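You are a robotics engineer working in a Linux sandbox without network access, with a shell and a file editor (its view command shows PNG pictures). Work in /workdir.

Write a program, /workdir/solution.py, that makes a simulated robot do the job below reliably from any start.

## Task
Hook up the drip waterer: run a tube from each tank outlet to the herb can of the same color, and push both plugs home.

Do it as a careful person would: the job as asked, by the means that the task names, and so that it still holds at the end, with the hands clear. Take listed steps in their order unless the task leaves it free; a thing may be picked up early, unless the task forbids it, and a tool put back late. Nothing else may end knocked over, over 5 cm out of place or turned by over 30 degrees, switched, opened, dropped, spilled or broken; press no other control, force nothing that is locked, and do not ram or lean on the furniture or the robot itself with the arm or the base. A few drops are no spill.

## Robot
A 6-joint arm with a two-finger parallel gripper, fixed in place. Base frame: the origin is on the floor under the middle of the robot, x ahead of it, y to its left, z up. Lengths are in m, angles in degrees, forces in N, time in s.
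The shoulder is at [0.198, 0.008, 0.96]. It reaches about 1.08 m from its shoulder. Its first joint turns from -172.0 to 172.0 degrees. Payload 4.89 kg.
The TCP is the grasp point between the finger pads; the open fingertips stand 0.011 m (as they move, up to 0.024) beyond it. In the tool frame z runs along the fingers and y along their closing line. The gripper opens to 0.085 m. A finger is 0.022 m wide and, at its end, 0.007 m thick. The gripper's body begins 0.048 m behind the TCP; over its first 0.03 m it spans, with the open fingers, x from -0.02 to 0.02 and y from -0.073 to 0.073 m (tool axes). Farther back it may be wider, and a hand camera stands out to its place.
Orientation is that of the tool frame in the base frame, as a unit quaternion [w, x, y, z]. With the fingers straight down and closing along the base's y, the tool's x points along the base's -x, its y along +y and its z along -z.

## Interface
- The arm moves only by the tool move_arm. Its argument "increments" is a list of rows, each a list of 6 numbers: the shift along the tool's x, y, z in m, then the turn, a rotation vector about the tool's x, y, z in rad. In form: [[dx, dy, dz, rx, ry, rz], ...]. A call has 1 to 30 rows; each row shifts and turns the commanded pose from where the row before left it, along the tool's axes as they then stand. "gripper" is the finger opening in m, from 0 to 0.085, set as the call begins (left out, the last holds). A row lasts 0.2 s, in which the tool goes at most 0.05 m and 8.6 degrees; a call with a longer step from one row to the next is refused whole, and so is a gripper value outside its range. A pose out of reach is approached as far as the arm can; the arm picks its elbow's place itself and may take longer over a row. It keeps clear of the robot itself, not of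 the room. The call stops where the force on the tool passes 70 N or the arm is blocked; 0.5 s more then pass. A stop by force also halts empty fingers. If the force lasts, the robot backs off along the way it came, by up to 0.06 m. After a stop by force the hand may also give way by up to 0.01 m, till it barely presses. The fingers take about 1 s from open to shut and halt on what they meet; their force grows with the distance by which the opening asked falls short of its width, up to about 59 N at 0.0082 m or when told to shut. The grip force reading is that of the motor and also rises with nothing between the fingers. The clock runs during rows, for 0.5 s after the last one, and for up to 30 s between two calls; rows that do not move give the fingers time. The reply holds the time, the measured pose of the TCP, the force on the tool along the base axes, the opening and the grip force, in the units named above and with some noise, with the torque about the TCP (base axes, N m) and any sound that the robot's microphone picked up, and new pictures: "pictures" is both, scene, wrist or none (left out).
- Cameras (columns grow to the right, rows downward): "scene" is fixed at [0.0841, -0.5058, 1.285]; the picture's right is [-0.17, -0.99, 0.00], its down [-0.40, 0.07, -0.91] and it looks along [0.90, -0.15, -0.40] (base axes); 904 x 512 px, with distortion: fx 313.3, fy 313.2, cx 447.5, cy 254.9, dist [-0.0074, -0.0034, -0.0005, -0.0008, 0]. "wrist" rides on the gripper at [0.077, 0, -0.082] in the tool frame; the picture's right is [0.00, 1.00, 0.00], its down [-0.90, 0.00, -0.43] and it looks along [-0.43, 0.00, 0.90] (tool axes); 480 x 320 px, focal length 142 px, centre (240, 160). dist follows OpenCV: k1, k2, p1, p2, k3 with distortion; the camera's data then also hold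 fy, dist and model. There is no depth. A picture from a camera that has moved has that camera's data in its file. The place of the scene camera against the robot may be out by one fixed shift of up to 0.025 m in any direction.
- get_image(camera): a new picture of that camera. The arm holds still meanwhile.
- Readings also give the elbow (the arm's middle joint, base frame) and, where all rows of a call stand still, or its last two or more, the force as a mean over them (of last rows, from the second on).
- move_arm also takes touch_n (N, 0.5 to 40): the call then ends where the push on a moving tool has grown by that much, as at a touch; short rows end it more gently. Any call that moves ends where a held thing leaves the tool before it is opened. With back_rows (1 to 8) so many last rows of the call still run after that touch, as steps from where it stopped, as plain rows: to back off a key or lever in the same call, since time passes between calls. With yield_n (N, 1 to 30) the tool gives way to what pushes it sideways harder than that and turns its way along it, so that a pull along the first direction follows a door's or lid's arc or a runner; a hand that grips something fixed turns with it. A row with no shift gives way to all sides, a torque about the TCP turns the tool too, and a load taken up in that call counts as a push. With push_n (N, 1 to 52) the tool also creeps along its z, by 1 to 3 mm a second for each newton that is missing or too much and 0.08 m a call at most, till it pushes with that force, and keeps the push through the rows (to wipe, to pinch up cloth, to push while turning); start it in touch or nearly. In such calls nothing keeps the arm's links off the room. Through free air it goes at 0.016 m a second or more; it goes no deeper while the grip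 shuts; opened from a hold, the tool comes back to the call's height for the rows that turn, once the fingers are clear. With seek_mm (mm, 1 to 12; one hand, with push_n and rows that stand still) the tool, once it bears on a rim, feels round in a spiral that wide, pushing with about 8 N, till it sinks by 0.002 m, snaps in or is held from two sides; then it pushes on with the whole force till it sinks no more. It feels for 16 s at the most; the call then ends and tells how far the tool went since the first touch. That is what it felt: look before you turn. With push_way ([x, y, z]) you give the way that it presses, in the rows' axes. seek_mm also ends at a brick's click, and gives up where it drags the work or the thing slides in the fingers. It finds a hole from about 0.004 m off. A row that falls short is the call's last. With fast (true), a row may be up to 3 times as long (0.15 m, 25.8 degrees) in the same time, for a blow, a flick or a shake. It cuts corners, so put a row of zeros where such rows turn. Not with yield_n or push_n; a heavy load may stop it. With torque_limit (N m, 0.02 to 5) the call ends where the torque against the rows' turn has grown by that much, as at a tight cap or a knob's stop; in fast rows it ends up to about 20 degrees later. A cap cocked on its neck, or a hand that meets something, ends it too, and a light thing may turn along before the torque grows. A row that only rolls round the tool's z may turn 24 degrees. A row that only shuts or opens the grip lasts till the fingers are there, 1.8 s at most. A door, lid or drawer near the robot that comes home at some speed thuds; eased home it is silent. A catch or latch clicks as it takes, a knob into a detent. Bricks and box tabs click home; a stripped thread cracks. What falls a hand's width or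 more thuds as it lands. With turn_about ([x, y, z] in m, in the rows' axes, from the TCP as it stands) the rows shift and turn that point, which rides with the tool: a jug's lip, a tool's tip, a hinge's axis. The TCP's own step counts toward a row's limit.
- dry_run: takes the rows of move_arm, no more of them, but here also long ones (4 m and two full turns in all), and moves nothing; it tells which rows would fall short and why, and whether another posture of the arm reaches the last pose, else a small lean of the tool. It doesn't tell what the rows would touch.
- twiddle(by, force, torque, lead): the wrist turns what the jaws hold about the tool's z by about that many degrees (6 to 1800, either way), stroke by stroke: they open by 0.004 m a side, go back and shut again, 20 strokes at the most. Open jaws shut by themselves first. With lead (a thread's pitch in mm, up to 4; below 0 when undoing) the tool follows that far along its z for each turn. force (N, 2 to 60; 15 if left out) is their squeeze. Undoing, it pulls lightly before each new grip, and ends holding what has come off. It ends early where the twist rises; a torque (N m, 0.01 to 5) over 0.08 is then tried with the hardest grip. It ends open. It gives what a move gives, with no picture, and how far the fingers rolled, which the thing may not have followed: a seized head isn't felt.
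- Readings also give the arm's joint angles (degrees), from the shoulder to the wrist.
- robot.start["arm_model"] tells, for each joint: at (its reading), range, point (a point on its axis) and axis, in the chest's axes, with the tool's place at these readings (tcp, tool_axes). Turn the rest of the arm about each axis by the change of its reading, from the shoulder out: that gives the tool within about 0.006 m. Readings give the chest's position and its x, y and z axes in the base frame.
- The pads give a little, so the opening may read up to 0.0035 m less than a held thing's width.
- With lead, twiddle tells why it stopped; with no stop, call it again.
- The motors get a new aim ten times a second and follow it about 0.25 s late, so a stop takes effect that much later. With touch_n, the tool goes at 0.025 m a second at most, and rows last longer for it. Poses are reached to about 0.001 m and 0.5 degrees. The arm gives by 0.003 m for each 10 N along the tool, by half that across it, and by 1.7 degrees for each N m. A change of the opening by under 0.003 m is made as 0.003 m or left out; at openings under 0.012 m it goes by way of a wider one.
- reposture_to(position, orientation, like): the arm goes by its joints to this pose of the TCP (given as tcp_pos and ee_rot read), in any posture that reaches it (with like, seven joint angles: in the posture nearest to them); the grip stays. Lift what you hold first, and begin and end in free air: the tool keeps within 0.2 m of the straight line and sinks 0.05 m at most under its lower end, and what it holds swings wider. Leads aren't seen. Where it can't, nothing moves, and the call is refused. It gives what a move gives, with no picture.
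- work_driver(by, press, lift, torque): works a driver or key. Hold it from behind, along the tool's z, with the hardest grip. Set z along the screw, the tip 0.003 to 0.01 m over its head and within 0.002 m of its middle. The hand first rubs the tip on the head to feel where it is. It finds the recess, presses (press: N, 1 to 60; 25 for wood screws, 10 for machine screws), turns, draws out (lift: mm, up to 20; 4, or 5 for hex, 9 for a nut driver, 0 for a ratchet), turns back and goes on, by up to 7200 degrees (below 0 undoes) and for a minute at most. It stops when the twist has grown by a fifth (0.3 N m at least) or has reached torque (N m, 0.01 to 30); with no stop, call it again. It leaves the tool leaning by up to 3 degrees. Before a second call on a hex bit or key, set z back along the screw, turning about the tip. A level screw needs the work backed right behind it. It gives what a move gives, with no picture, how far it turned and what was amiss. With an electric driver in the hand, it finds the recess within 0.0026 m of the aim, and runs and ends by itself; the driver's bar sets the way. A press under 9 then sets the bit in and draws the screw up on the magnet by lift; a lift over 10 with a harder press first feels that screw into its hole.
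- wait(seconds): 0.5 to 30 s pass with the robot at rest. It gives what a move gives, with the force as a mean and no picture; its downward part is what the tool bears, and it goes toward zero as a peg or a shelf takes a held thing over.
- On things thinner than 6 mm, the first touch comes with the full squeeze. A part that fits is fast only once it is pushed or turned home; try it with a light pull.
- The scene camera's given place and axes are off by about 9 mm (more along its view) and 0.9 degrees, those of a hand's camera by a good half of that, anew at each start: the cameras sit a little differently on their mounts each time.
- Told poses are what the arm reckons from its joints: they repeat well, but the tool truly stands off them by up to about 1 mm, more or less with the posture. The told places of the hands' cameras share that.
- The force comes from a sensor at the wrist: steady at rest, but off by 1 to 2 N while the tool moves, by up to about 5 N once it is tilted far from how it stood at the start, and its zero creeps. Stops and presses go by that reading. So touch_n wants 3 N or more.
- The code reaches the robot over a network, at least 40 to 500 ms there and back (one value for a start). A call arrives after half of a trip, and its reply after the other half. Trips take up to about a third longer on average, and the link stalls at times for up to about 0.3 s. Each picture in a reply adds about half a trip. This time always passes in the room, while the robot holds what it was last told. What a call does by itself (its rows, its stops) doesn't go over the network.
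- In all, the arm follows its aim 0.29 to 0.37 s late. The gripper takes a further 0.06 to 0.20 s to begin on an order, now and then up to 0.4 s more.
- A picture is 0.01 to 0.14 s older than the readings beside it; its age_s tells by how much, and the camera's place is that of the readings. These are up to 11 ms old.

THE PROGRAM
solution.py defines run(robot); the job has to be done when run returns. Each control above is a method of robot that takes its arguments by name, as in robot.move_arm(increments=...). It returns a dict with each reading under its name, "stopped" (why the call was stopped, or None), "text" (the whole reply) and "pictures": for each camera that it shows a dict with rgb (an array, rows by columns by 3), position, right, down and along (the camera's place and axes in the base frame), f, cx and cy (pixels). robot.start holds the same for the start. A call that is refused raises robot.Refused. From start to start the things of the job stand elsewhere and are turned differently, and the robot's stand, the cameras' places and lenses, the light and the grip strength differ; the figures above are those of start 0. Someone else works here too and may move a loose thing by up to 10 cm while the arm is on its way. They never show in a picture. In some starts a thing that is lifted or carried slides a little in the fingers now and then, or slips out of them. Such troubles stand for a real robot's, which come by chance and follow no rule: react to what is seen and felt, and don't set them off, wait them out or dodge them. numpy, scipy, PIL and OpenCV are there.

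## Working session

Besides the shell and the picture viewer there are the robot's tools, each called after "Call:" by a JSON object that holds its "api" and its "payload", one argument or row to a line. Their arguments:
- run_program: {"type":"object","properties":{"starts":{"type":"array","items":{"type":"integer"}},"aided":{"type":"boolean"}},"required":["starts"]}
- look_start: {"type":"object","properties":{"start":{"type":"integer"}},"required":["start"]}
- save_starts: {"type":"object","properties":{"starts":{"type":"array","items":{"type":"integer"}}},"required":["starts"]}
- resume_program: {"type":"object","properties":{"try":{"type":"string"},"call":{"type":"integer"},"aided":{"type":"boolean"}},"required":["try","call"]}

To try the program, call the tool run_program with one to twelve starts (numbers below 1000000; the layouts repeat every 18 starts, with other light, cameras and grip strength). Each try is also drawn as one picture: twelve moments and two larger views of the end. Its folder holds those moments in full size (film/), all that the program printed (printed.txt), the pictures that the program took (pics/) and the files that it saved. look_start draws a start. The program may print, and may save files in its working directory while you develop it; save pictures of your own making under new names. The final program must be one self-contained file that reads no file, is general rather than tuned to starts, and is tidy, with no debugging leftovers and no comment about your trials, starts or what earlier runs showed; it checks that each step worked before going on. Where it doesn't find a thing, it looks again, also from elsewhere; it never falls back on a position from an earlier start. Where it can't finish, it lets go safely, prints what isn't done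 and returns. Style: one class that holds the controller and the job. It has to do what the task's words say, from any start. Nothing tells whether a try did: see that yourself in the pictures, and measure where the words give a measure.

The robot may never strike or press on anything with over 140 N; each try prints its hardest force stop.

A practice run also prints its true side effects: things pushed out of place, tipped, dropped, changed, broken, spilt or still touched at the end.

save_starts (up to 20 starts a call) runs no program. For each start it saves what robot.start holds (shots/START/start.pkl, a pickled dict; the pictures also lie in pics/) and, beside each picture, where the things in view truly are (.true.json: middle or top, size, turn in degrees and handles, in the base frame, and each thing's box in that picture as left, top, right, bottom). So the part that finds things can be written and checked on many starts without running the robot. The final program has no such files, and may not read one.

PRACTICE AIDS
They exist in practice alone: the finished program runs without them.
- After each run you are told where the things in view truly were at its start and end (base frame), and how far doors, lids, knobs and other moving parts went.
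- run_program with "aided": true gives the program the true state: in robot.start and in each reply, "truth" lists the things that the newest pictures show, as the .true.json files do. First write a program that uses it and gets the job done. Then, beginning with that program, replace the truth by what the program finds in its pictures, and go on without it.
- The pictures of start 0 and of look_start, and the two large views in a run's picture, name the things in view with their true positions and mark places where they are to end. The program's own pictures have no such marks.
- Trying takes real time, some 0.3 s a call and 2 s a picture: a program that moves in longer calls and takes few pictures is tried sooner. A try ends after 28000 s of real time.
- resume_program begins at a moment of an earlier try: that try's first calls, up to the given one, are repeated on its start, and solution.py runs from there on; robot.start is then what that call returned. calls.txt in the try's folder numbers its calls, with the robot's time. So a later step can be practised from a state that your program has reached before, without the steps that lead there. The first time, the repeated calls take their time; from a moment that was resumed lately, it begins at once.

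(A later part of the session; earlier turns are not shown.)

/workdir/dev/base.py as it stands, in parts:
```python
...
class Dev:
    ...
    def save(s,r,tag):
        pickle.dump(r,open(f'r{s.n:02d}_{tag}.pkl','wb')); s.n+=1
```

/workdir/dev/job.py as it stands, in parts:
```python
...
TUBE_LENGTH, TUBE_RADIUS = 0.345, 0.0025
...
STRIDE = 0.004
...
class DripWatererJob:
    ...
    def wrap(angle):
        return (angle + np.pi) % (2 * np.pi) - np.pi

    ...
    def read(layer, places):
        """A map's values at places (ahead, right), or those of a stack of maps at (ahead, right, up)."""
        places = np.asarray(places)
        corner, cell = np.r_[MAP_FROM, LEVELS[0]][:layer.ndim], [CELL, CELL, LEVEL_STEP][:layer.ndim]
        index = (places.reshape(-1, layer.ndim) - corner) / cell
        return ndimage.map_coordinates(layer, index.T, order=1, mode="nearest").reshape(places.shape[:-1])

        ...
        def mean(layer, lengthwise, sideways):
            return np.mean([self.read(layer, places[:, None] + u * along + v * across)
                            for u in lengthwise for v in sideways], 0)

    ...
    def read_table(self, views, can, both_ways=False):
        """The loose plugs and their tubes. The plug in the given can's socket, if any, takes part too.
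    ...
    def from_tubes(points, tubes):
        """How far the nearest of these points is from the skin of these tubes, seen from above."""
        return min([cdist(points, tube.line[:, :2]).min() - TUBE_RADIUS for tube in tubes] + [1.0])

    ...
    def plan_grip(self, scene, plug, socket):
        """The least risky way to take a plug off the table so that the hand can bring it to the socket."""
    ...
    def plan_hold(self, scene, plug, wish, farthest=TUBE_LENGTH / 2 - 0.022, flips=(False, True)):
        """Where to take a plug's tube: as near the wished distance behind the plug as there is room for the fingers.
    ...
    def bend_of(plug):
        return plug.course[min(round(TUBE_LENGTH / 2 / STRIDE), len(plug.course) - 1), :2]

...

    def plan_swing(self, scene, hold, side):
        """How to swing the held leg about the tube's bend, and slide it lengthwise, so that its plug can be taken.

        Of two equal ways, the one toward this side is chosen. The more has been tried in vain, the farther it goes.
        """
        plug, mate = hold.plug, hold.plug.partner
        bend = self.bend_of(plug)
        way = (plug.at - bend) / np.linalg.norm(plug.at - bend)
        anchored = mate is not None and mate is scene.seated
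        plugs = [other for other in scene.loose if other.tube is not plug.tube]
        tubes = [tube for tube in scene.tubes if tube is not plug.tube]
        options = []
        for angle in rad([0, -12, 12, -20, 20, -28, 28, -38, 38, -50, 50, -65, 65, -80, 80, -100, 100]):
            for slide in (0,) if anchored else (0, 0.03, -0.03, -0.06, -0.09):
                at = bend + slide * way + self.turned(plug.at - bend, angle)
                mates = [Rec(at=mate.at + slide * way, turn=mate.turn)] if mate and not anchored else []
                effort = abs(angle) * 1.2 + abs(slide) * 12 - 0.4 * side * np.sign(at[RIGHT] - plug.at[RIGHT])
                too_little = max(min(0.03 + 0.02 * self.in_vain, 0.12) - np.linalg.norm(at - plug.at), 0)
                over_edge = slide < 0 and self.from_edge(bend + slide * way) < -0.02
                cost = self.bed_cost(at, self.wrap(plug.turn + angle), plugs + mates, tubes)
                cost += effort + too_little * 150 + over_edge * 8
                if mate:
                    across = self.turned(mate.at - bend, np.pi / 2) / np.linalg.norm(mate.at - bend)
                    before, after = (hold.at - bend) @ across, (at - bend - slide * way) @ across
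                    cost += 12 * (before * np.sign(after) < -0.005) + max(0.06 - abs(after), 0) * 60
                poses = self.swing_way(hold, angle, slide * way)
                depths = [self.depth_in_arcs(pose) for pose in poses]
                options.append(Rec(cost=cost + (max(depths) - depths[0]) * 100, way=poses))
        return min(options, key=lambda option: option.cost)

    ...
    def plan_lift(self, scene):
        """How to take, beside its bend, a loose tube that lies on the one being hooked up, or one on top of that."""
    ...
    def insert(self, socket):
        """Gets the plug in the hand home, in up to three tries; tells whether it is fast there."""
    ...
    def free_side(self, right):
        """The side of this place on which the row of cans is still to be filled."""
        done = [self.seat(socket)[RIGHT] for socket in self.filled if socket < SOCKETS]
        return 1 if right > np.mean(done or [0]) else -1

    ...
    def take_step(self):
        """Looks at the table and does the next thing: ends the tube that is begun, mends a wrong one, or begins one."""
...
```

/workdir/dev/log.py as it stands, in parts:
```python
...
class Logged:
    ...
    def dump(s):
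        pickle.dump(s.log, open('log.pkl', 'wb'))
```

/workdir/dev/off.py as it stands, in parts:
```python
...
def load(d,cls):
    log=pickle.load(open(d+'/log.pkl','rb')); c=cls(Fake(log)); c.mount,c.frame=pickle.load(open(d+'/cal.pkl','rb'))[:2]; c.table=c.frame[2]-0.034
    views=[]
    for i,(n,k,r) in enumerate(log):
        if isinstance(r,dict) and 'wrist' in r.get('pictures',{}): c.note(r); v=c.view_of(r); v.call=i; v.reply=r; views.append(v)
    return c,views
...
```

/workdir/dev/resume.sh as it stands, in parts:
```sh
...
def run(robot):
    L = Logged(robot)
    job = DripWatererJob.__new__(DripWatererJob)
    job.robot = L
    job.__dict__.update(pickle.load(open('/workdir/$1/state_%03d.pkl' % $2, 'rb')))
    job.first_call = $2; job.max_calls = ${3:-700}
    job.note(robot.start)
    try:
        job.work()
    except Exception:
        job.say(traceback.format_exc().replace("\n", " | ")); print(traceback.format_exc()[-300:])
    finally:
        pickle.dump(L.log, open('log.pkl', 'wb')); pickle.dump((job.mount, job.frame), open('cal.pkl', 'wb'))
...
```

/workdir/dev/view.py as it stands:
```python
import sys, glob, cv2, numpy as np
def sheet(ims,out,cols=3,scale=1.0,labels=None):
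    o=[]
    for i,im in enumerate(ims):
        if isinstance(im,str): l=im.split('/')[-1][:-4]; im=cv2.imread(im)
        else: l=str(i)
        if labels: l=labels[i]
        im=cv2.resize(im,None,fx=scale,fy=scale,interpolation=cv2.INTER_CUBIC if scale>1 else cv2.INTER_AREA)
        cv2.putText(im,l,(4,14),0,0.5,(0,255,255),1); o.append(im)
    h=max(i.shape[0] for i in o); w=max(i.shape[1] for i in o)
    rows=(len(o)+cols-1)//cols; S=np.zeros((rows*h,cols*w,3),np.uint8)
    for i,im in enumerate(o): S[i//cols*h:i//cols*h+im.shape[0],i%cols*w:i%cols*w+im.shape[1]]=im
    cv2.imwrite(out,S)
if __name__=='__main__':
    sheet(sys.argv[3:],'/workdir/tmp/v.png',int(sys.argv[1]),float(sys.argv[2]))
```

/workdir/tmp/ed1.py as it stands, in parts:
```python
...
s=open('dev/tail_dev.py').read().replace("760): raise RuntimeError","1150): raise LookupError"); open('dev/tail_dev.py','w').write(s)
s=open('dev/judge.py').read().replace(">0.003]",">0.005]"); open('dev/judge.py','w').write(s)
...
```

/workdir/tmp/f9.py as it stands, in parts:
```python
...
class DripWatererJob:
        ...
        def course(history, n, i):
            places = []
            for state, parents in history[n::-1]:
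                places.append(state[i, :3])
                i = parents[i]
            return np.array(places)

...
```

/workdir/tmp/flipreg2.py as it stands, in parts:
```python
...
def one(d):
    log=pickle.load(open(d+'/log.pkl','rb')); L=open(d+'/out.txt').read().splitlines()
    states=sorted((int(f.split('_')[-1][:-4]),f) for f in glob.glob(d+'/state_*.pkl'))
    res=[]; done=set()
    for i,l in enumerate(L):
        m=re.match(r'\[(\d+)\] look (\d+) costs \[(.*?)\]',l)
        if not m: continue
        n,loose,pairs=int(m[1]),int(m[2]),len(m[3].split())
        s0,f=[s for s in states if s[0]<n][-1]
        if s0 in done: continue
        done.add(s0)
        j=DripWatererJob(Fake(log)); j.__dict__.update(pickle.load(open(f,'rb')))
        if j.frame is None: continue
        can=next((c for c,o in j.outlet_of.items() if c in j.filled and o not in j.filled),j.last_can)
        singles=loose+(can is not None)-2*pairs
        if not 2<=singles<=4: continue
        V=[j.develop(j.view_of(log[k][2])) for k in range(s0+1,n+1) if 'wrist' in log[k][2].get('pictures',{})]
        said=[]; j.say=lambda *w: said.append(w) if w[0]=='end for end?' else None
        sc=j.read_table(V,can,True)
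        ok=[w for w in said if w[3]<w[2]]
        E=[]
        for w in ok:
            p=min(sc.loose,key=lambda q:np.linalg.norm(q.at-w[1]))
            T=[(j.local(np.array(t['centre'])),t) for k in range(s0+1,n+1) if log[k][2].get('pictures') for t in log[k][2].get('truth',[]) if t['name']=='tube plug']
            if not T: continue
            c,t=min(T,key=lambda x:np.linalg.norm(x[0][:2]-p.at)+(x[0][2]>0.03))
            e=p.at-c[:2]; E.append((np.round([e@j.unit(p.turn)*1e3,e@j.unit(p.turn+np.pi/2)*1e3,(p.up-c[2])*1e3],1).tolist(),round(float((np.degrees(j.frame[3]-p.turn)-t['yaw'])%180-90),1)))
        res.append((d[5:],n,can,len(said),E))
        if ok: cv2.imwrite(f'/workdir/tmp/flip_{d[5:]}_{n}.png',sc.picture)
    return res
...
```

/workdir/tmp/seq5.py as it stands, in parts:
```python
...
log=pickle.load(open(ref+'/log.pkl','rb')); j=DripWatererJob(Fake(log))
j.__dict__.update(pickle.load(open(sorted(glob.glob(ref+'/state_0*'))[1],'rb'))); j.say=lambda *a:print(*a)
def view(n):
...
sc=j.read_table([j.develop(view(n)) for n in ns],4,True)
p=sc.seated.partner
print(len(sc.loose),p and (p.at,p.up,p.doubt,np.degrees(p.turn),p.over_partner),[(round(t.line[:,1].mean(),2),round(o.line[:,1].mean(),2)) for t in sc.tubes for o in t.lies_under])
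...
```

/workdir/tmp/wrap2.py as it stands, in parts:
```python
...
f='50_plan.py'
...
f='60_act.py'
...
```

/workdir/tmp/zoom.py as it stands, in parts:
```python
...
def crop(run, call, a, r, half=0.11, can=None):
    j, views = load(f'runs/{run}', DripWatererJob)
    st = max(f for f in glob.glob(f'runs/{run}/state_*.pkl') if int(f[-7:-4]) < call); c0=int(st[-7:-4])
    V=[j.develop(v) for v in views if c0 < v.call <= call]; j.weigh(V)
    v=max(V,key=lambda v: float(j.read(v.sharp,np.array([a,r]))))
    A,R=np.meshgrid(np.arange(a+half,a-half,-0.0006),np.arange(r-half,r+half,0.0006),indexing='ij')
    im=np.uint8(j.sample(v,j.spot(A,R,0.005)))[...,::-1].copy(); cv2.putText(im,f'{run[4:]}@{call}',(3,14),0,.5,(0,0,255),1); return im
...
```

View /workdir/tmp/v2.png

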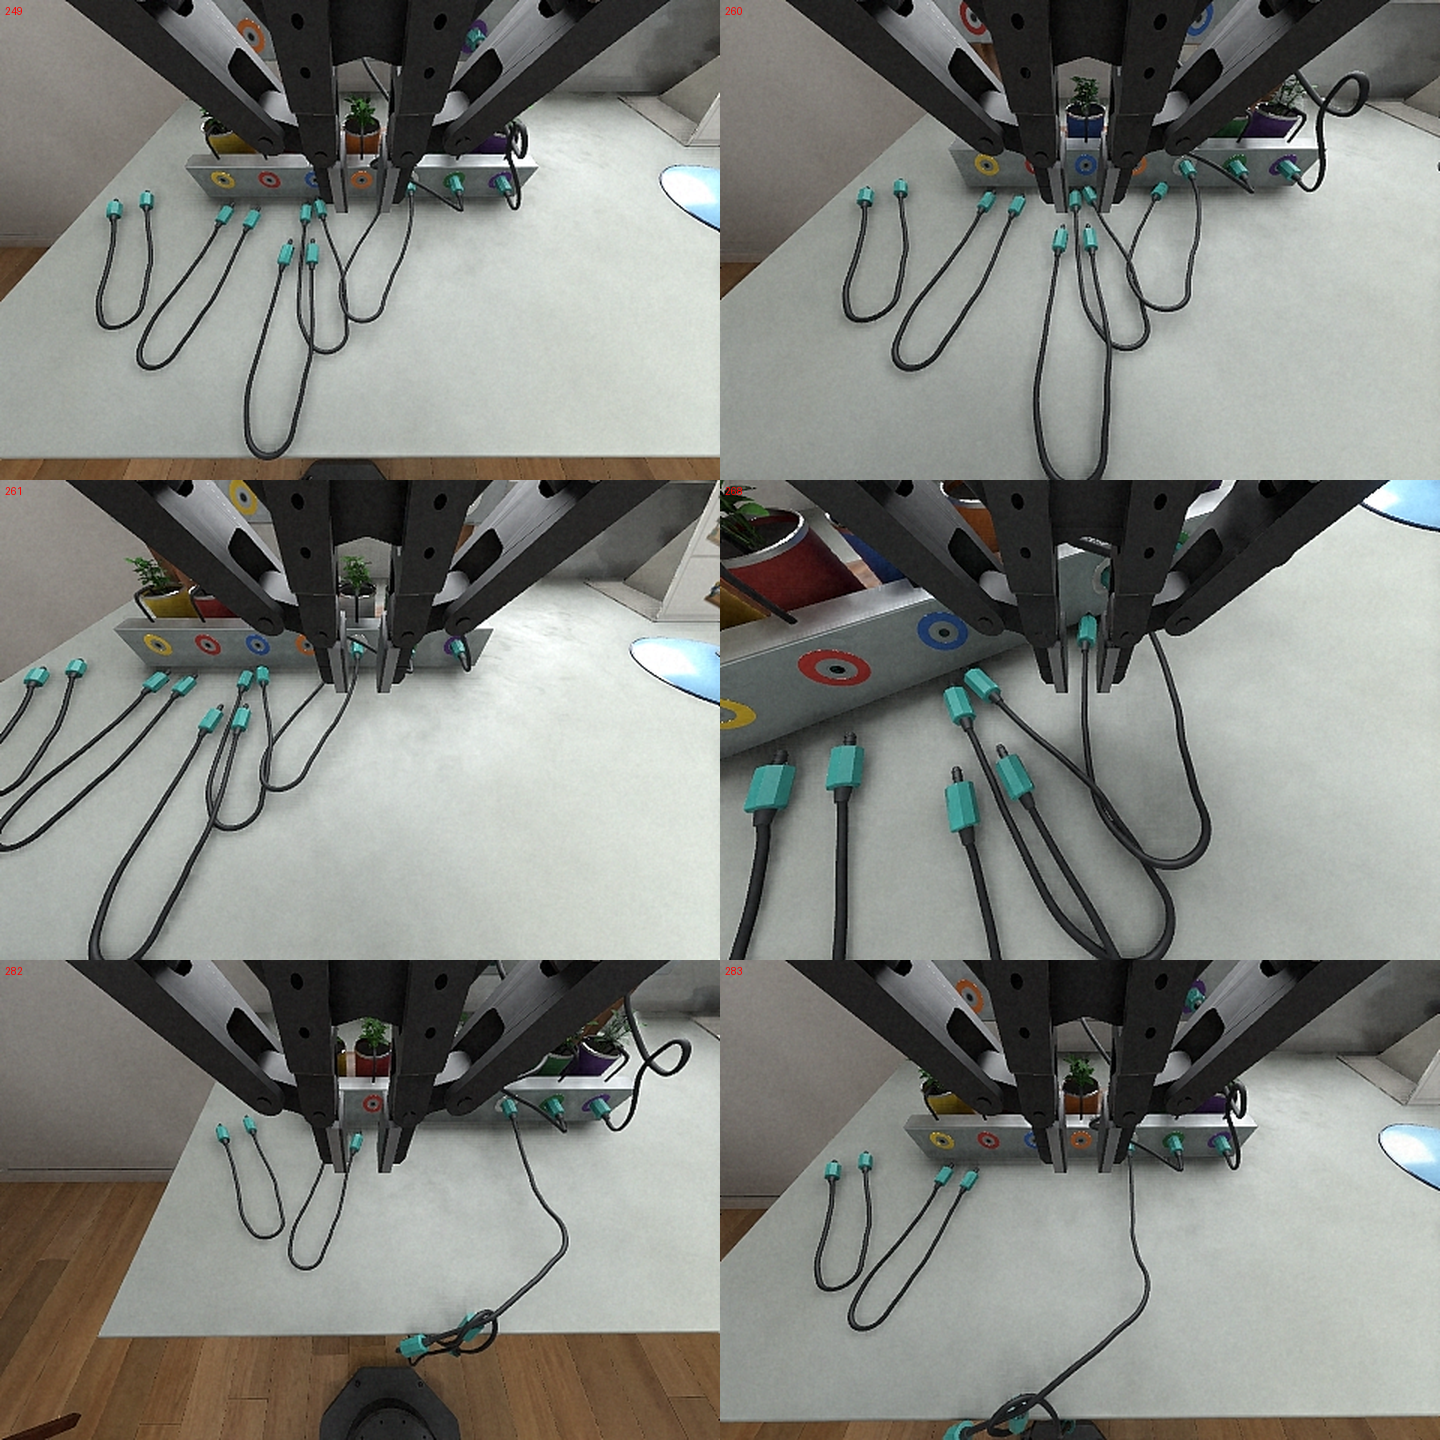

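```bash
cd /workdir && cat dev/tail_dev.py | head -90; cat dev/off.py; cat dev/looks.py | head -50; cat dev/replay.py | head -40
```

```text
    def say(self, *words):
        with np.printoptions(precision=3, suppress=True, linewidth=220):
            words = [round(float(w), 4) if isinstance(w, (float, np.floating)) else w for w in words]
            text = " ".join(str(w) for w in words).replace("np.float64", "").replace("array", "").replace("\n", "")
        print(f"[{len(getattr(self.robot, 'log', [0])) - 1}]", text, file=open("out.txt", "a"))

    def show(self, scene):
        V = scene.views
        w = sum(v.sharp * (self.lay_flat(v, v.open, 0.003) + 1e-3) for v in V) + 1e-9
        im = sum(self.lay_flat(v, v.rgb, 0.003) * (v.sharp * (self.lay_flat(v, v.open, 0.003) + 1e-3))[..., None] for v in V) / w[..., None]
        im = np.uint8(im[..., ::-1]).copy()
        px = lambda p: np.int32(np.round((np.asarray(p)[..., :2] - MAP_FROM) / CELL * 16))[..., ::-1]
        plugs = ([scene.seated] if scene.seated else []) + list(scene.loose)
        cols = [(0, 255, 0), (255, 0, 0), (0, 255, 255), (255, 0, 255), (255, 255, 0), (0, 128, 255), (255, 255, 255)]
        done = []
        for p in plugs:
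            if p.partner is not None and not any(q is p.partner for q in done):
                cv2.polylines(im, [px(p.course)], False, (0, 0, 255) if p is scene.seated else cols[len(done) % 7], 1, cv2.LINE_AA, 4)
                done.append(p)
        for p in scene.loose:
            cv2.line(im, px(p.at), px(p.at + .022 * self.unit(p.turn)), (0, 0, 255) if p.up < 0.008 else (255, 0, 255), 1 if p.partner else 3, cv2.LINE_AA, 4)
        n = len(getattr(self.robot, 'log', [0])) - 1
        scene.picture = im[::-1][25:345, 25:-25].copy()
        if hasattr(self.robot, 'log'):
            cv2.imwrite(f"map_{n:03d}.png", scene.picture)
            self.say("look", len(scene.loose), "costs", np.round([p.cost for p in done]), "doubt", np.round([p.doubt for p in done], 1), "top", np.round([p.course[:, 2].max() for p in done], 3), "under", [(round(t.line[:, 1].mean(), 2), round(o.line[:, 1].mean(), 2)) for t in scene.tubes for o in t.lies_under])

    def checkpoint(self):
        n = len(self.robot.log) - 1 + getattr(self, 'first_call', 0)
        state = {k: v for k, v in self.__dict__.items() if k not in ('robot', 'first_call')}
        state['strangers'] = [(Rec(at=p.at, turn=p.turn), o) for p, o in self.strangers]
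        pickle.dump(state, open(f'state_{n:03d}.pkl', 'wb'))
        if len(self.robot.log) > getattr(self, 'max_calls', 1150): raise LookupError('too many calls')


import pickle, time, traceback


class Logged:
    def __init__(s, robot):
        s.robot = robot; s.start = robot.start; s.Refused = robot.Refused; s.log = [('start', {}, robot.start)]

    def __getattr__(s, name):
        def call(**kw):
            r = getattr(s.robot, name)(**kw); s.log.append((name, kw, r)); return r
        return call


def run(robot):
    L = Logged(robot)
    job = DripWatererJob(L)
    try:
        job.work()
    except Exception:
        job.say(traceback.format_exc().replace("\n", " | ")); print(traceback.format_exc()[-300:])
    finally:
        pickle.dump(L.log, open('log.pkl', 'wb')); pickle.dump((job.mount, job.frame), open('cal.pkl', 'wb'))
import sys, pickle, glob, numpy as np, cv2
sys.path.insert(0,'/workdir/dev')
from view import sheet
class Fake:
    def __init__(s,log): s.start=log[0][2]; s.Refused=Exception
def load(d,cls):
    log=pickle.load(open(d+'/log.pkl','rb')); c=cls(Fake(log)); c.mount,c.frame=pickle.load(open(d+'/cal.pkl','rb'))[:2]; c.table=c.frame[2]-0.034
    views=[]
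    for i,(n,k,r) in enumerate(log):
        if isinstance(r,dict) and 'wrist' in r.get('pictures',{}): c.note(r); v=c.view_of(r); v.call=i; v.reply=r; views.append(v)
    return c,views
def survey_dir(s): return f'/workdir/runs/{8 if s<9 else 9:03d}_start{s}'
# collects the table looks of runs into tmp/looks/*.pkl
import sys,glob,re,pickle,os; sys.path.insert(0,'/workdir/dev')
import numpy as np
os.makedirs('/workdir/tmp/looks',exist_ok=True)
for d in sys.argv[1:]:
    log=pickle.load(open(d+'/log.pkl','rb')); cal=pickle.load(open(d+'/cal.pkl','rb'))
    L=open(d+'/out.txt').read().split('\n'); filled=set(); last=None; cur=None; seen=0
    for i,l in enumerate(L):
        m=re.match(r'\[(\d+)\]  before (\d+)',l)
        if m: cur=int(m[2])
        if 'push' in l and 'snap' in l: filled.add(cur)
        m=re.match(r'\[(\d+)\] look',l)
        if not m: continue
        n=int(m[1]); f=re.search(r'FINISH (\d)',L[i+1]); key=(len(filled),)
        seen=seen+1 if key==last else 0; last=key
        if seen>2: continue
        pickle.dump(dict(start=log[0][2],cal=cal,replies=[log[k][2] for k in range(n-3,n+1)],socket=int(f[1]) if f else None,filled=set(filled)),open(f'/workdir/tmp/looks/{os.path.basename(d)}_{n:03d}.pkl','wb'))
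# replays logged runs against a build; reports the first call that differs
import sys, pickle, importlib.util, numpy as np, os, builtins
spec=importlib.util.spec_from_file_location('sol',sys.argv[1]); sol=importlib.util.module_from_spec(spec); spec.loader.exec_module(sol)
class Differs(BaseException): pass
class R:
    Refused=KeyError
    def __init__(s,log): s.L=log; s.i=0; s.start=log[0][2]; s.worst=0
    def __getattr__(s,name):
        if name=='log': raise AttributeError
        def call(**kw):
            s.i+=1
            if s.i>=len(s.L): raise Differs('beyond the log')
            n,k,r=s.L[s.i]
            if n!=name or set(k)!=set(kw): raise Differs(f'{n} {sorted(k)} vs {name} {sorted(kw)}')
            for a in k:
                if isinstance(k[a],str):
                    if k[a]!=kw[a]: raise Differs(a)
                elif np.shape(k[a])!=np.shape(kw[a]) or (e:=np.abs(np.array(k[a])-kw[a]).max())>4e-4: raise Differs(a)
                else: s.worst=max(s.worst,e)
            return r
        return call
for d in sys.argv[2:]:
    r=R(pickle.load(open(d+'/log.pkl','rb')))
    try: sol.run(r); print(d,'same',r.i,len(r.L)-1,r.worst,flush=True)
    except Differs as e: print(d,'DIFFERS at',r.i,'of',len(r.L)-1,e,r.worst,flush=True)
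```

```bash
cd /workdir && for r in $(ls runs | cut -d_ -f1 | sort -u | tail -32); do n=$(ls -d runs/${r}_* | wc -l); o=$(ls runs/${r}_*/out.txt 2>/dev/null | wc -l); g=$(cat runs/${r}_*/out.txt 2>/dev/null | grep -c "drag"); echo -n "$r:$n/$o/$g "; done; echo; nproc; df -h /workdir | tail -1
```

```text
020:1/1/0 021:6/6/22 022:4/4/0 025:12/12/30 026:1/1/0 027:1/1/0 028:1/1/7 029:12/12/28 030:6/6/1 031:8/8/22 032:1/0/0 033:4/4/1 034:4/4/3 035:4/4/1 036:12/0/0 038:1/0/0 039:1/0/0 045:12/12/30 046:12/0/0 047:6/0/0 048:1/1/1 049:1/1/0 050:1/1/0 051:1/1/0 052:12/12/23 053:10/10/33 054:1/1/0 055:12/0/0 056:6/0/0 057:1/1/2 058:12/0/0 059:1/1/0 
2
/dev/vda        252G   26G   56G  32% /
```

```bash
cd /workdir && mkdir -p tmp/swings && cat > tmp/sw_collect.py <<'EOF'
import sys,glob,re,pickle,os; sys.path.insert(0,'/workdir/dev')
import numpy as np
from job import *
class Done(BaseException): pass
class R:
    Refused=KeyError
    def __init__(s,log,i,end): s.L=log; s.i=i; s.start=log[0][2]; s.end=end
    def __getattr__(s,name):
        if name=='log': raise AttributeError
        def call(**kw):
            s.i+=1
            if s.i>s.end or s.L[s.i][0]!=name: raise Done('off')
            return s.L[s.i][2]
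        return call
for d in sys.argv[1:]:
    lines=[l for l in open(d+'/out.txt') if '] drag' in l]
    if not lines: continue
    log=pickle.load(open(d+'/log.pkl','rb'))
    S=sorted(int(f[:-4].split('_')[-1]) for f in glob.glob(d+'/state_*.pkl'))
    for l in lines:
        n=int(re.match(r'\[(\d+)\]',l)[1]); s=max(k for k in S if k<=n)
        j=DripWatererJob(R(log,s,n)); j.__dict__.update(pickle.load(open(d+'/state_%03d.pkl'%s,'rb'))); j.say=lambda *a:None
        def grab(scene,hold,side):
            scene.views=None; scene.chart=None
            st={k:v for k,v in j.__dict__.items() if k not in('robot','say','plan_swing')}
            pickle.dump((st,scene,hold,side,l),open('tmp/swings/%s_%03d.pkl'%(os.path.basename(d),n),'wb')); raise Done('ok')
        j.plan_swing=grab
        try: j.take_step(); print(d,n,'none')
        except Done as e:
            if str(e)!='ok': print(d,n,e)
        except Exception as e: print(d,n,repr(e))
EOF
(python3 tmp/sw_collect.py runs/045_* runs/057_* > tmp/c1.txt 2>&1 &  python3 tmp/sw_collect.py runs/052_* runs/053_* > tmp/c2.txt 2>&1; wait); cat tmp/c1.txt tmp/c2.txt | tail -30; ls tmp/swings | wc -l
```

```text
88
```

```bash
cd /workdir && cat > tmp/sw_add1061.py <<'EOF'
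exec(open('tmp/seq5.py').read().split("p=sc.seated.partner")[0].replace("j.say=lambda *a:print(*a)","j.say=lambda *a:None"))
# the pairing that the try itself arrived at: rule out the other candidate
other=sc.seated.partner
j.strangers=[(Rec(at=other.at,turn=other.turn),6)]
sc=j.read_table(sc.views,4,True)
p=sc.seated.partner; print(p.at,p.doubt,[(round(t.line[:,1].mean(),2),round(o.line[:,1].mean(),2)) for t in sc.tubes for o in t.lies_under])
print('lift',j.plan_lift(sc).risk,'grip',j.plan_grip(sc,p,13).risk)
h=j.plan_hold(sc,p,0.015); side=j.free_side(0.064); sw=j.plan_swing(sc,h,side); print(sw.cost,np.array(sw.way))
j.strangers=[]
sc.views=sc.chart=None
st={k:v for k,v in j.__dict__.items() if k not in('robot','say','plan_swing')}
pickle.dump((st,sc,h,side,'1061'),open('tmp/swings/058_start1061_268.pkl','wb'))
EOF
python3 tmp/sw_add1061.py
cat > tmp/sw_eval.py <<'EOF'
import sys,glob,pickle,os; sys.path.insert(0,'/workdir/dev')
from job import *
class F: Refused=Exception
def cases():
    for f in sorted(glob.glob('tmp/swings/*.pkl')):
        st,sc,h,side,l=pickle.load(open(f,'rb'))
        j=DripWatererJob.__new__(DripWatererJob); j.__dict__.update(st); j.robot=F; j.say=lambda *a:None
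        yield os.path.basename(f)[:-4],j,sc,h,side
if __name__=='__main__':
  for name,j,sc,h,side in cases():
    sw=j.plan_swing(sc,h,side); W=np.array(sw.way); bend=j.bend_of(h.plug)
    a0,a1=(np.arctan2(*(W[k,:2]-bend)[::-1]) for k in(0,-1)); ang=j.wrap(a1-a0)
    leg=h.plug.course[:43,:2]; sw_t=[]
    for t in sc.tubes:
        if t is h.plug.tube: continue
        d=t.line[:,:2]-bend; r=np.linalg.norm(d,axis=1); a=j.wrap(np.arctan2(d[:,1],d[:,0])-a0)*np.sign(ang)
        n=np.sum((r>0.03)&(r<0.2)&(a>0)&(a<abs(ang)))
        if n: sw_t.append((int(n),int(cdist(t.line[:,:2],leg).min()*1e3)))
    print(name[:3],name[9:],'seat' if h.plug.partner is sc.seated and sc.seated else 'free','v',j.in_vain,'dbt %.1f'%h.plug.doubt,'ang %4d'%np.degrees(ang),'cost %.1f'%sw.cost,'end %.2f'%W[-1,0],sw_t)
EOF
python3 tmp/sw_eval.py
```

```text
[247, 248, 249, 250, 251, 252, 256, 258, 259, 260, 261, 262, 263, 264]
[-0.021  0.034] 0.49497548604563807 [(np.float64(-0.05), np.float64(0.02)), (np.float64(-0.05), np.float64(-0.08))]
lift inf grip inf
3.391715437478364 [[-0.075  0.002  0.027  0.5    0.     0.   ]
 [-0.092 -0.052  0.027 -0.038  0.     0.   ]
 [-0.134 -0.09   0.027 -0.575  0.     0.   ]
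 [-0.191 -0.101  0.027 -1.113  0.     0.   ]
 [-0.244 -0.082  0.027 -1.65   0.     0.   ]]
045 113_342 free v 0 dbt 0.0 ang  -55 cost 1.3 end -0.16 []
045 229_320 free v 0 dbt 0.0 ang  -87 cost 1.4 end -0.22 []
045 229_338 free v 1 dbt 0.0 ang   36 cost 0.6 end -0.16 [(13, 1), (9, 2)]
045 240_388 free v 0 dbt 0.0 ang  -40 cost 1.1 end -0.16 []
045 253_152 free v 0 dbt 0.0 ang   82 cost 1.4 end -0.18 [(31, 37)]
045 253_349 free v 0 dbt 0.6 ang  -25 cost 0.4 end -0.18 []
045 253_398 seat v 0 dbt 0.0 ang   14 cost 3.2 end -0.11 [(17, 1)]
045 253_446 free v 0 dbt 0.0 ang   37 cost 1.1 end -0.15 [(7, 3)]
045 255_413 free v 0 dbt 0.0 ang   40 cost 0.9 end -0.15 []
045 257_331 free v 0 dbt 0.0 ang  -55 cost 1.3 end -0.16 []
045 302_097 free v 0 dbt 0.0 ang -100 cost 1.8 end -0.20 []
045 302_247 seat v 0 dbt 0.0 ang  -24 cost 0.1 end -0.11 [(8, 9)]
045 302_548 free v 0 dbt 0.0 ang   81 cost 1.4 end -0.19 [(29, 0)]
045 325_161 free v 0 dbt 0.0 ang  101 cost 1.7 end -0.21 [(31, 81)]
045 325_375 free v 0 dbt 0.6 ang  -25 cost 0.4 end -0.18 []
045 325_391 free v 1 dbt 0.7 ang  -25 cost 0.4 end -0.18 []
045 325_440 seat v 0 dbt 0.0 ang   14 cost 3.6 end -0.12 [(15, 1)]
045 325_505 free v 0 dbt 0.0 ang   39 cost 1.1 end -0.16 [(10, 3)]
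045 32_111 free v 0 dbt 0.0 ang  -99 cost 1.8 end -0.20 []
045 32_273 seat v 0 dbt 0.0 ang  -24 cost 0.1 end -0.11 [(9, 6)]
045 32_630 free v 0 dbt 0.0 ang  101 cost 1.7 end -0.22 [(32, 1)]
045 343_141 free v 0 dbt 0.0 ang  104 cost 2.1 end -0.21 [(33, 41)]
045 343_336 free v 0 dbt 0.5 ang  -25 cost 0.4 end -0.18 []
045 343_416 free v 0 dbt 0.0 ang   23 cost 1.0 end -0.15 [(6, 20)]
045 67_330 free v 0 dbt 0.0 ang  -87 cost 1.4 end -0.23 []
045 67_348 free v 1 dbt 0.0 ang   51 cost 0.8 end -0.18 [(12, 1), (7, 2)]
045 68_078 free v 0 dbt 0.0 ang -100 cost 1.8 end -0.20 []
045 68_192 seat v 0 dbt 0.0 ang  -24 cost 0.3 end -0.11 [(8, 7)]
045 68_353 free v 0 dbt 0.0 ang   25 cost 1.0 end -0.15 []
045 68_446 free v 0 dbt 0.0 ang   51 cost 1.3 end -0.15 []
052 2001_631 seat v 0 dbt 0.0 ang  128 cost 1.7 end -0.15 []
052 2002_178 seat v 0 dbt 0.0 ang   26 cost 0.7 end -0.16 [(23, 4), (25, 81)]
052 2002_197 seat v 1 dbt 0.0 ang   32 cost 1.6 end -0.16 [(31, 2), (46, 25)]
052 2002_542 seat v 0 dbt 0.0 ang   35 cost 4.1 end -0.24 [(50, 1), (6, 1)]
052 2004_320 free v 0 dbt 0.0 ang  -27 cost 1.1 end -0.16 []
052 2004_464 seat v 0 dbt 0.5 ang  -14 cost 1.8 end -0.21 [(5, 0)]
052 2004_494 seat v 1 dbt 0.6 ang   23 cost 2.5 end -0.17 [(8, 0)]
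052 2004_600 seat v 0 dbt 0.0 ang   23 cost 0.9 end -0.15 []
052 2005_241 free v 1 dbt 0.0 ang  -39 cost 1.7 end -0.13 []
052 2005_556 seat v 0 dbt 0.0 ang   65 cost 0.6 end -0.14 []
052 2007_139 free v 0 dbt 0.0 ang  -77 cost 1.4 end -0.20 [(74, 41), (2, 99)]
052 2008_174 seat v 0 dbt 0.0 ang  -98 cost 2.8 end -0.23 [(78, 78), (105, 26)]
052 2008_741 seat v 0 dbt 0.0 ang   23 cost 2.1 end -0.14 []
052 2009_093 free v 0 dbt 0.0 ang   40 cost 1.1 end -0.16 []
052 2009_344 seat v 0 dbt 0.0 ang  -76 cost 3.9 end -0.17 []
052 2010_168 seat v 2 dbt 0.0 ang   44 cost 3.9 end -0.17 [(4, 54)]
052 2010_218 free v 0 dbt 0.0 ang   14 cost 0.3 end -0.14 []
052 2010_408 free v 0 dbt 0.7 ang  -23 cost 0.4 end -0.15 [(30, 0)]
052 2011_464 free v 1 dbt 0.0 ang  -87 cost 1.4 end -0.22 []
052 2011_482 free v 2 dbt 0.0 ang   36 cost 0.6 end -0.16 [(14, 1), (12, 0)]
052 2011_554 seat v 1 dbt 0.0 ang   87 cost 1.0 end -0.18 []
052 2011_794 seat v 0 dbt 0.0 ang  -45 cost 1.2 end -0.16 []
052 2011_813 seat v 1 dbt 0.0 ang   14 cost 4.4 end -0.12 []
053 2012_101 free v 0 dbt 0.0 ang -100 cost 1.8 end -0.20 []
053 2012_299 free v 1 dbt 0.0 ang   24 cost 1.0 end -0.16 []
053 2012_585 free v 1 dbt 0.0 ang  -48 cost 0.8 end -0.15 []
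053 2012_741 free v 0 dbt 0.0 ang  -59 cost 1.2 end -0.18 []
053 2012_760 free v 1 dbt 0.0 ang  -30 cost 0.8 end -0.16 []
053 2013_112 seat v 0 dbt 0.8 ang   14 cost 4.0 end -0.11 [(8, 1)]
053 2013_132 seat v 1 dbt 0.6 ang  -44 cost 3.8 end -0.22 [(19, 65), (15, 0)]
053 2013_300 free v 0 dbt 0.0 ang  -56 cost 1.3 end -0.18 [(19, 70)]
053 2014_475 free v 0 dbt 0.0 ang   47 cost 0.8 end -0.20 [(42, 0)]
053 2014_694 free v 1 dbt 0.0 ang   48 cost 0.8 end -0.19 [(7, 1)]
053 2015_148 free v 0 dbt 0.1 ang   29 cost 0.8 end -0.15 []
053 2015_242 free v 0 dbt 0.2 ang   58 cost 1.1 end -0.21 [(25, 1)]
053 2015_531 seat v 2 dbt 0.0 ang  -44 cost 3.0 end -0.17 [(3, 2)]
053 2015_579 free v 0 dbt 0.4 ang   25 cost 1.1 end -0.15 [(6, 1), (3, 0)]
053 2016_193 free v 0 dbt 0.2 ang  -46 cost 0.8 end -0.16 []
053 2016_243 seat v 0 dbt 0.1 ang   99 cost 7.0 end -0.19 [(31, 126), (36, 16), (87, 0)]
053 2016_313 free v 0 dbt 0.0 ang   14 cost 0.5 end -0.19 []
053 2016_488 seat v 1 dbt 0.0 ang  104 cost 3.1 end -0.17 [(16, 164), (105, 37)]
053 2016_537 seat v 2 dbt 0.0 ang   34 cost 2.0 end -0.23 []
053 2016_582 free v 0 dbt 0.0 ang  -54 cost 0.7 end -0.16 []
053 2016_664 free v 0 dbt 0.0 ang  -24 cost 0.4 end -0.20 []
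053 2016_822 seat v 0 dbt 0.0 ang   23 cost 8.6 end -0.08 []
053 2017_136 free v 0 dbt 0.0 ang  113 cost 2.7 end -0.23 [(34, 34)]
053 2017_451 free v 0 dbt 0.4 ang  112 cost 2.0 end -0.21 [(22, 0), (42, 71)]
053 2017_561 seat v 0 dbt 0.0 ang   24 cost 0.1 end -0.10 []
053 2017_766 seat v 0 dbt 0.0 ang   14 cost 2.0 end -0.10 []
053 2026_223 seat v 2 dbt 0.0 ang  -99 cost 4.6 end -0.22 [(106, 26), (75, 72)]
053 2027_084 free v 0 dbt 0.0 ang   40 cost 1.1 end -0.16 []
053 2027_220 free v 0 dbt 0.0 ang   52 cost 1.4 end -0.14 []
053 2027_270 seat v 0 dbt 0.0 ang   60 cost 1.4 end -0.19 [(3, 138)]
053 2028_479 free v 0 dbt 0.5 ang  -24 cost 0.4 end -0.17 [(32, 0)]
053 2028_564 free v 0 dbt 0.0 ang    0 cost 0.7 end -0.15 []
053 2028_666 free v 1 dbt 0.0 ang  -62 cost 1.5 end -0.17 []
057 1051_229 free v 0 dbt 0.0 ang   64 cost 1.5 end -0.17 [(29, 46)]
057 1051_308 free v 0 dbt 0.0 ang  -26 cost 4.1 end -0.20 []
058 1061_268 seat v 0 dbt 0.5 ang -123 cost 3.4 end -0.24 [(80, 35), (41, 141), (93, 0)]
```

```bash
cd /workdir && python3 - <<'EOF'
from PIL import Image, ImageDraw
import glob
cases=[('052_start2008',174),('053_start2016',243),('053_start2016',488),('053_start2026',223)]
M=Image.new('RGB',(630*2,260*4))
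for r,(d,n) in enumerate(cases):
    N=sorted(int(f[-7:-4]) for f in glob.glob('runs/%s/map_*.png'%d))
    b=max(k for k in N if k<=n); a=min(k for k in N if k>n)
    for c,k in enumerate((b,a)):
        im=Image.open('runs/%s/map_%03d.png'%(d,k)).crop((0,40,630,300)); ImageDraw.Draw(im).text((5,5),d+' %d'%k,fill=(255,0,0)); M.paste(im,(c*630,r*260))
M.save('tmp/v2.png')
EOF
```

```text
(no output)
```

View /workdir/tmp/v2.png

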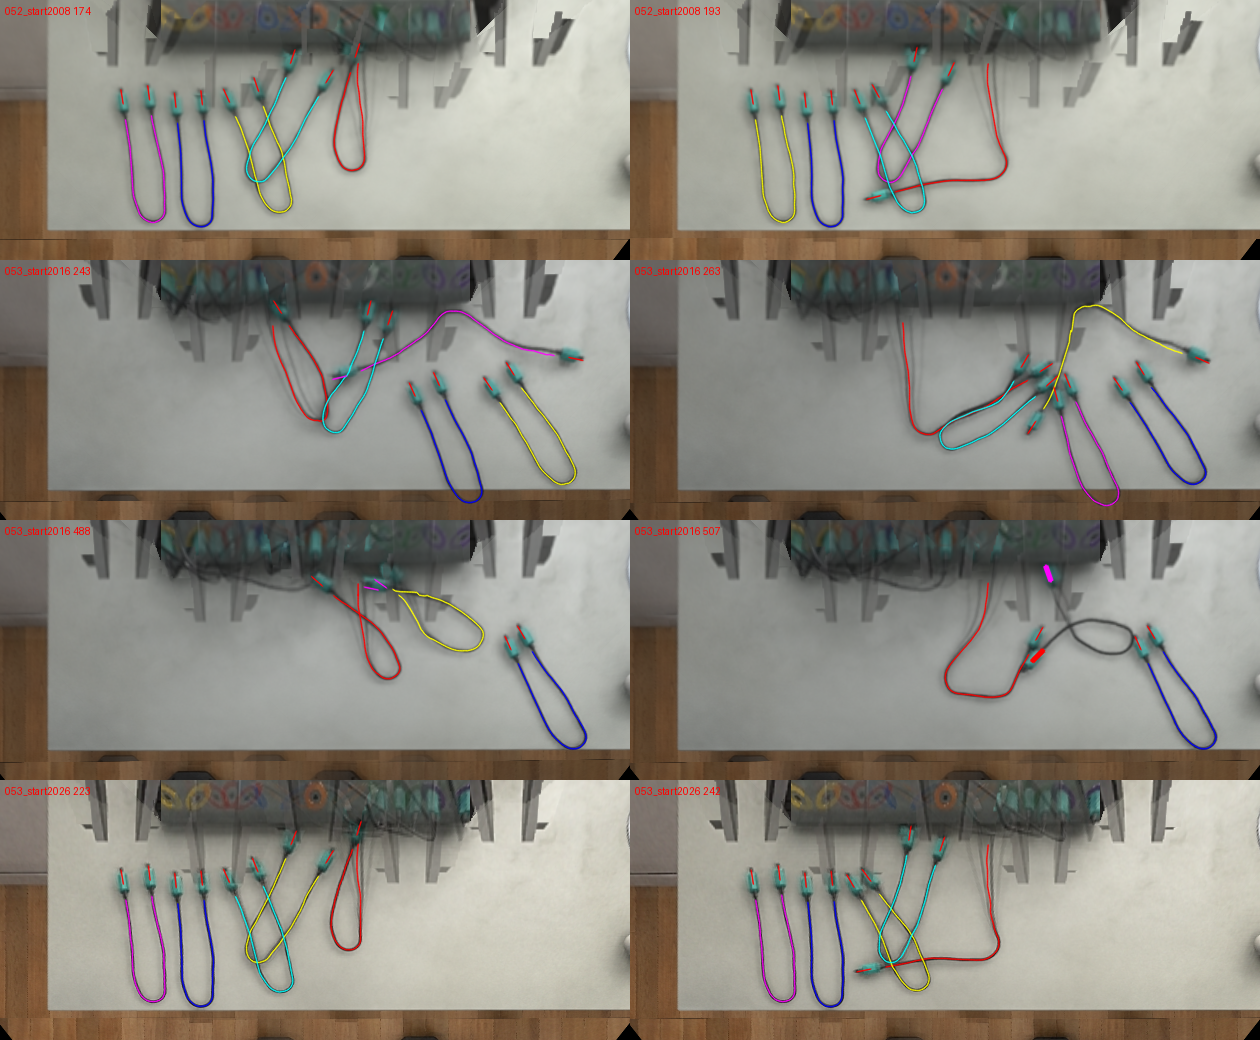

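```bash
cd /workdir && python3 tmp/sw_eval.py > tmp/sw_before.txt && python3 - <<'EOF'
p='dev/parts/50_plan.py'; s=open(p).read()
s=s.replace('''    def plan_swing(self, scene, hold, side):
''','''    def carried_along(self, plug, tubes, angle):
        """The length of those tubes that touch a plug's leg and lie in its way if it swings about its bend."""
        leg, bend = plug.course[:round(TUBE_LENGTH / 2 / STRIDE), :2], self.bend_of(plug)
        lines = [tube.line[:, :2] for tube in tubes if self.from_tubes(leg, [tube]) < 0.003]
        ahead, right = (np.concatenate([[plug.at]] + lines) - bend).T
        bearings = self.wrap(np.arctan2(right, ahead) - np.arctan2(right[0], ahead[0]))
        return STRIDE * np.sum((bearings * angle > 0) & (np.abs(bearings) < 1.2 * abs(angle)))

    def plan_swing(self, scene, hold, side):
''')
s=s.replace('''80, -100, 100]):
            for slide''','''80, -100, 100]):
            sweeping = max(self.carried_along(plug, tubes, angle) - 0.16, 0) * 25 * abs(angle)
            for slide''')
s=s.replace("cost += effort + too_little * 150 + over_edge * 8","cost += effort + sweeping + too_little * 150 + over_edge * 8")
open(p,'w').write(s)
EOF
cat dev/parts/*.py dev/tail_dev.py > dev/job.py && python3 tmp/sw_eval.py > tmp/sw_after.txt; diff tmp/sw_before.txt tmp/sw_after.txt
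```

```text
13c13
< 045 302_548 free v 0 dbt 0.0 ang   81 cost 1.4 end -0.19 [(29, 0)]
---
> 045 302_548 free v 0 dbt 0.0 ang   81 cost 1.5 end -0.19 [(29, 0)]
21c21
< 045 32_630 free v 0 dbt 0.0 ang  101 cost 1.7 end -0.22 [(32, 1)]
---
> 045 32_630 free v 0 dbt 0.0 ang   92 cost 1.9 end -0.20 [(32, 1)]
34c34
< 052 2002_542 seat v 0 dbt 0.0 ang   35 cost 4.1 end -0.24 [(50, 1), (6, 1)]
---
> 052 2002_542 seat v 0 dbt 0.0 ang   35 cost 4.7 end -0.24 [(50, 1), (6, 1)]
62c62
< 053 2014_475 free v 0 dbt 0.0 ang   47 cost 0.8 end -0.20 [(42, 0)]
---
> 053 2014_475 free v 0 dbt 0.0 ang   21 cost 2.5 end -0.19 [(42, 0)]
69c69
< 053 2016_243 seat v 0 dbt 0.1 ang   99 cost 7.0 end -0.19 [(31, 126), (36, 16), (87, 0)]
---
> 053 2016_243 seat v 0 dbt 0.1 ang   34 cost 8.0 end -0.09 [(3, 16), (13, 0)]
72c72
< 053 2016_537 seat v 2 dbt 0.0 ang   34 cost 2.0 end -0.23 []
---
> 053 2016_537 seat v 2 dbt 0.0 ang   34 cost 4.1 end -0.23 []
89c89
< 058 1061_268 seat v 0 dbt 0.5 ang -123 cost 3.4 end -0.24 [(80, 35), (41, 141), (93, 0)]
---
> 058 1061_268 seat v 0 dbt 0.5 ang  -46 cost 6.9 end -0.11 [(15, 35), (63, 0)]
```

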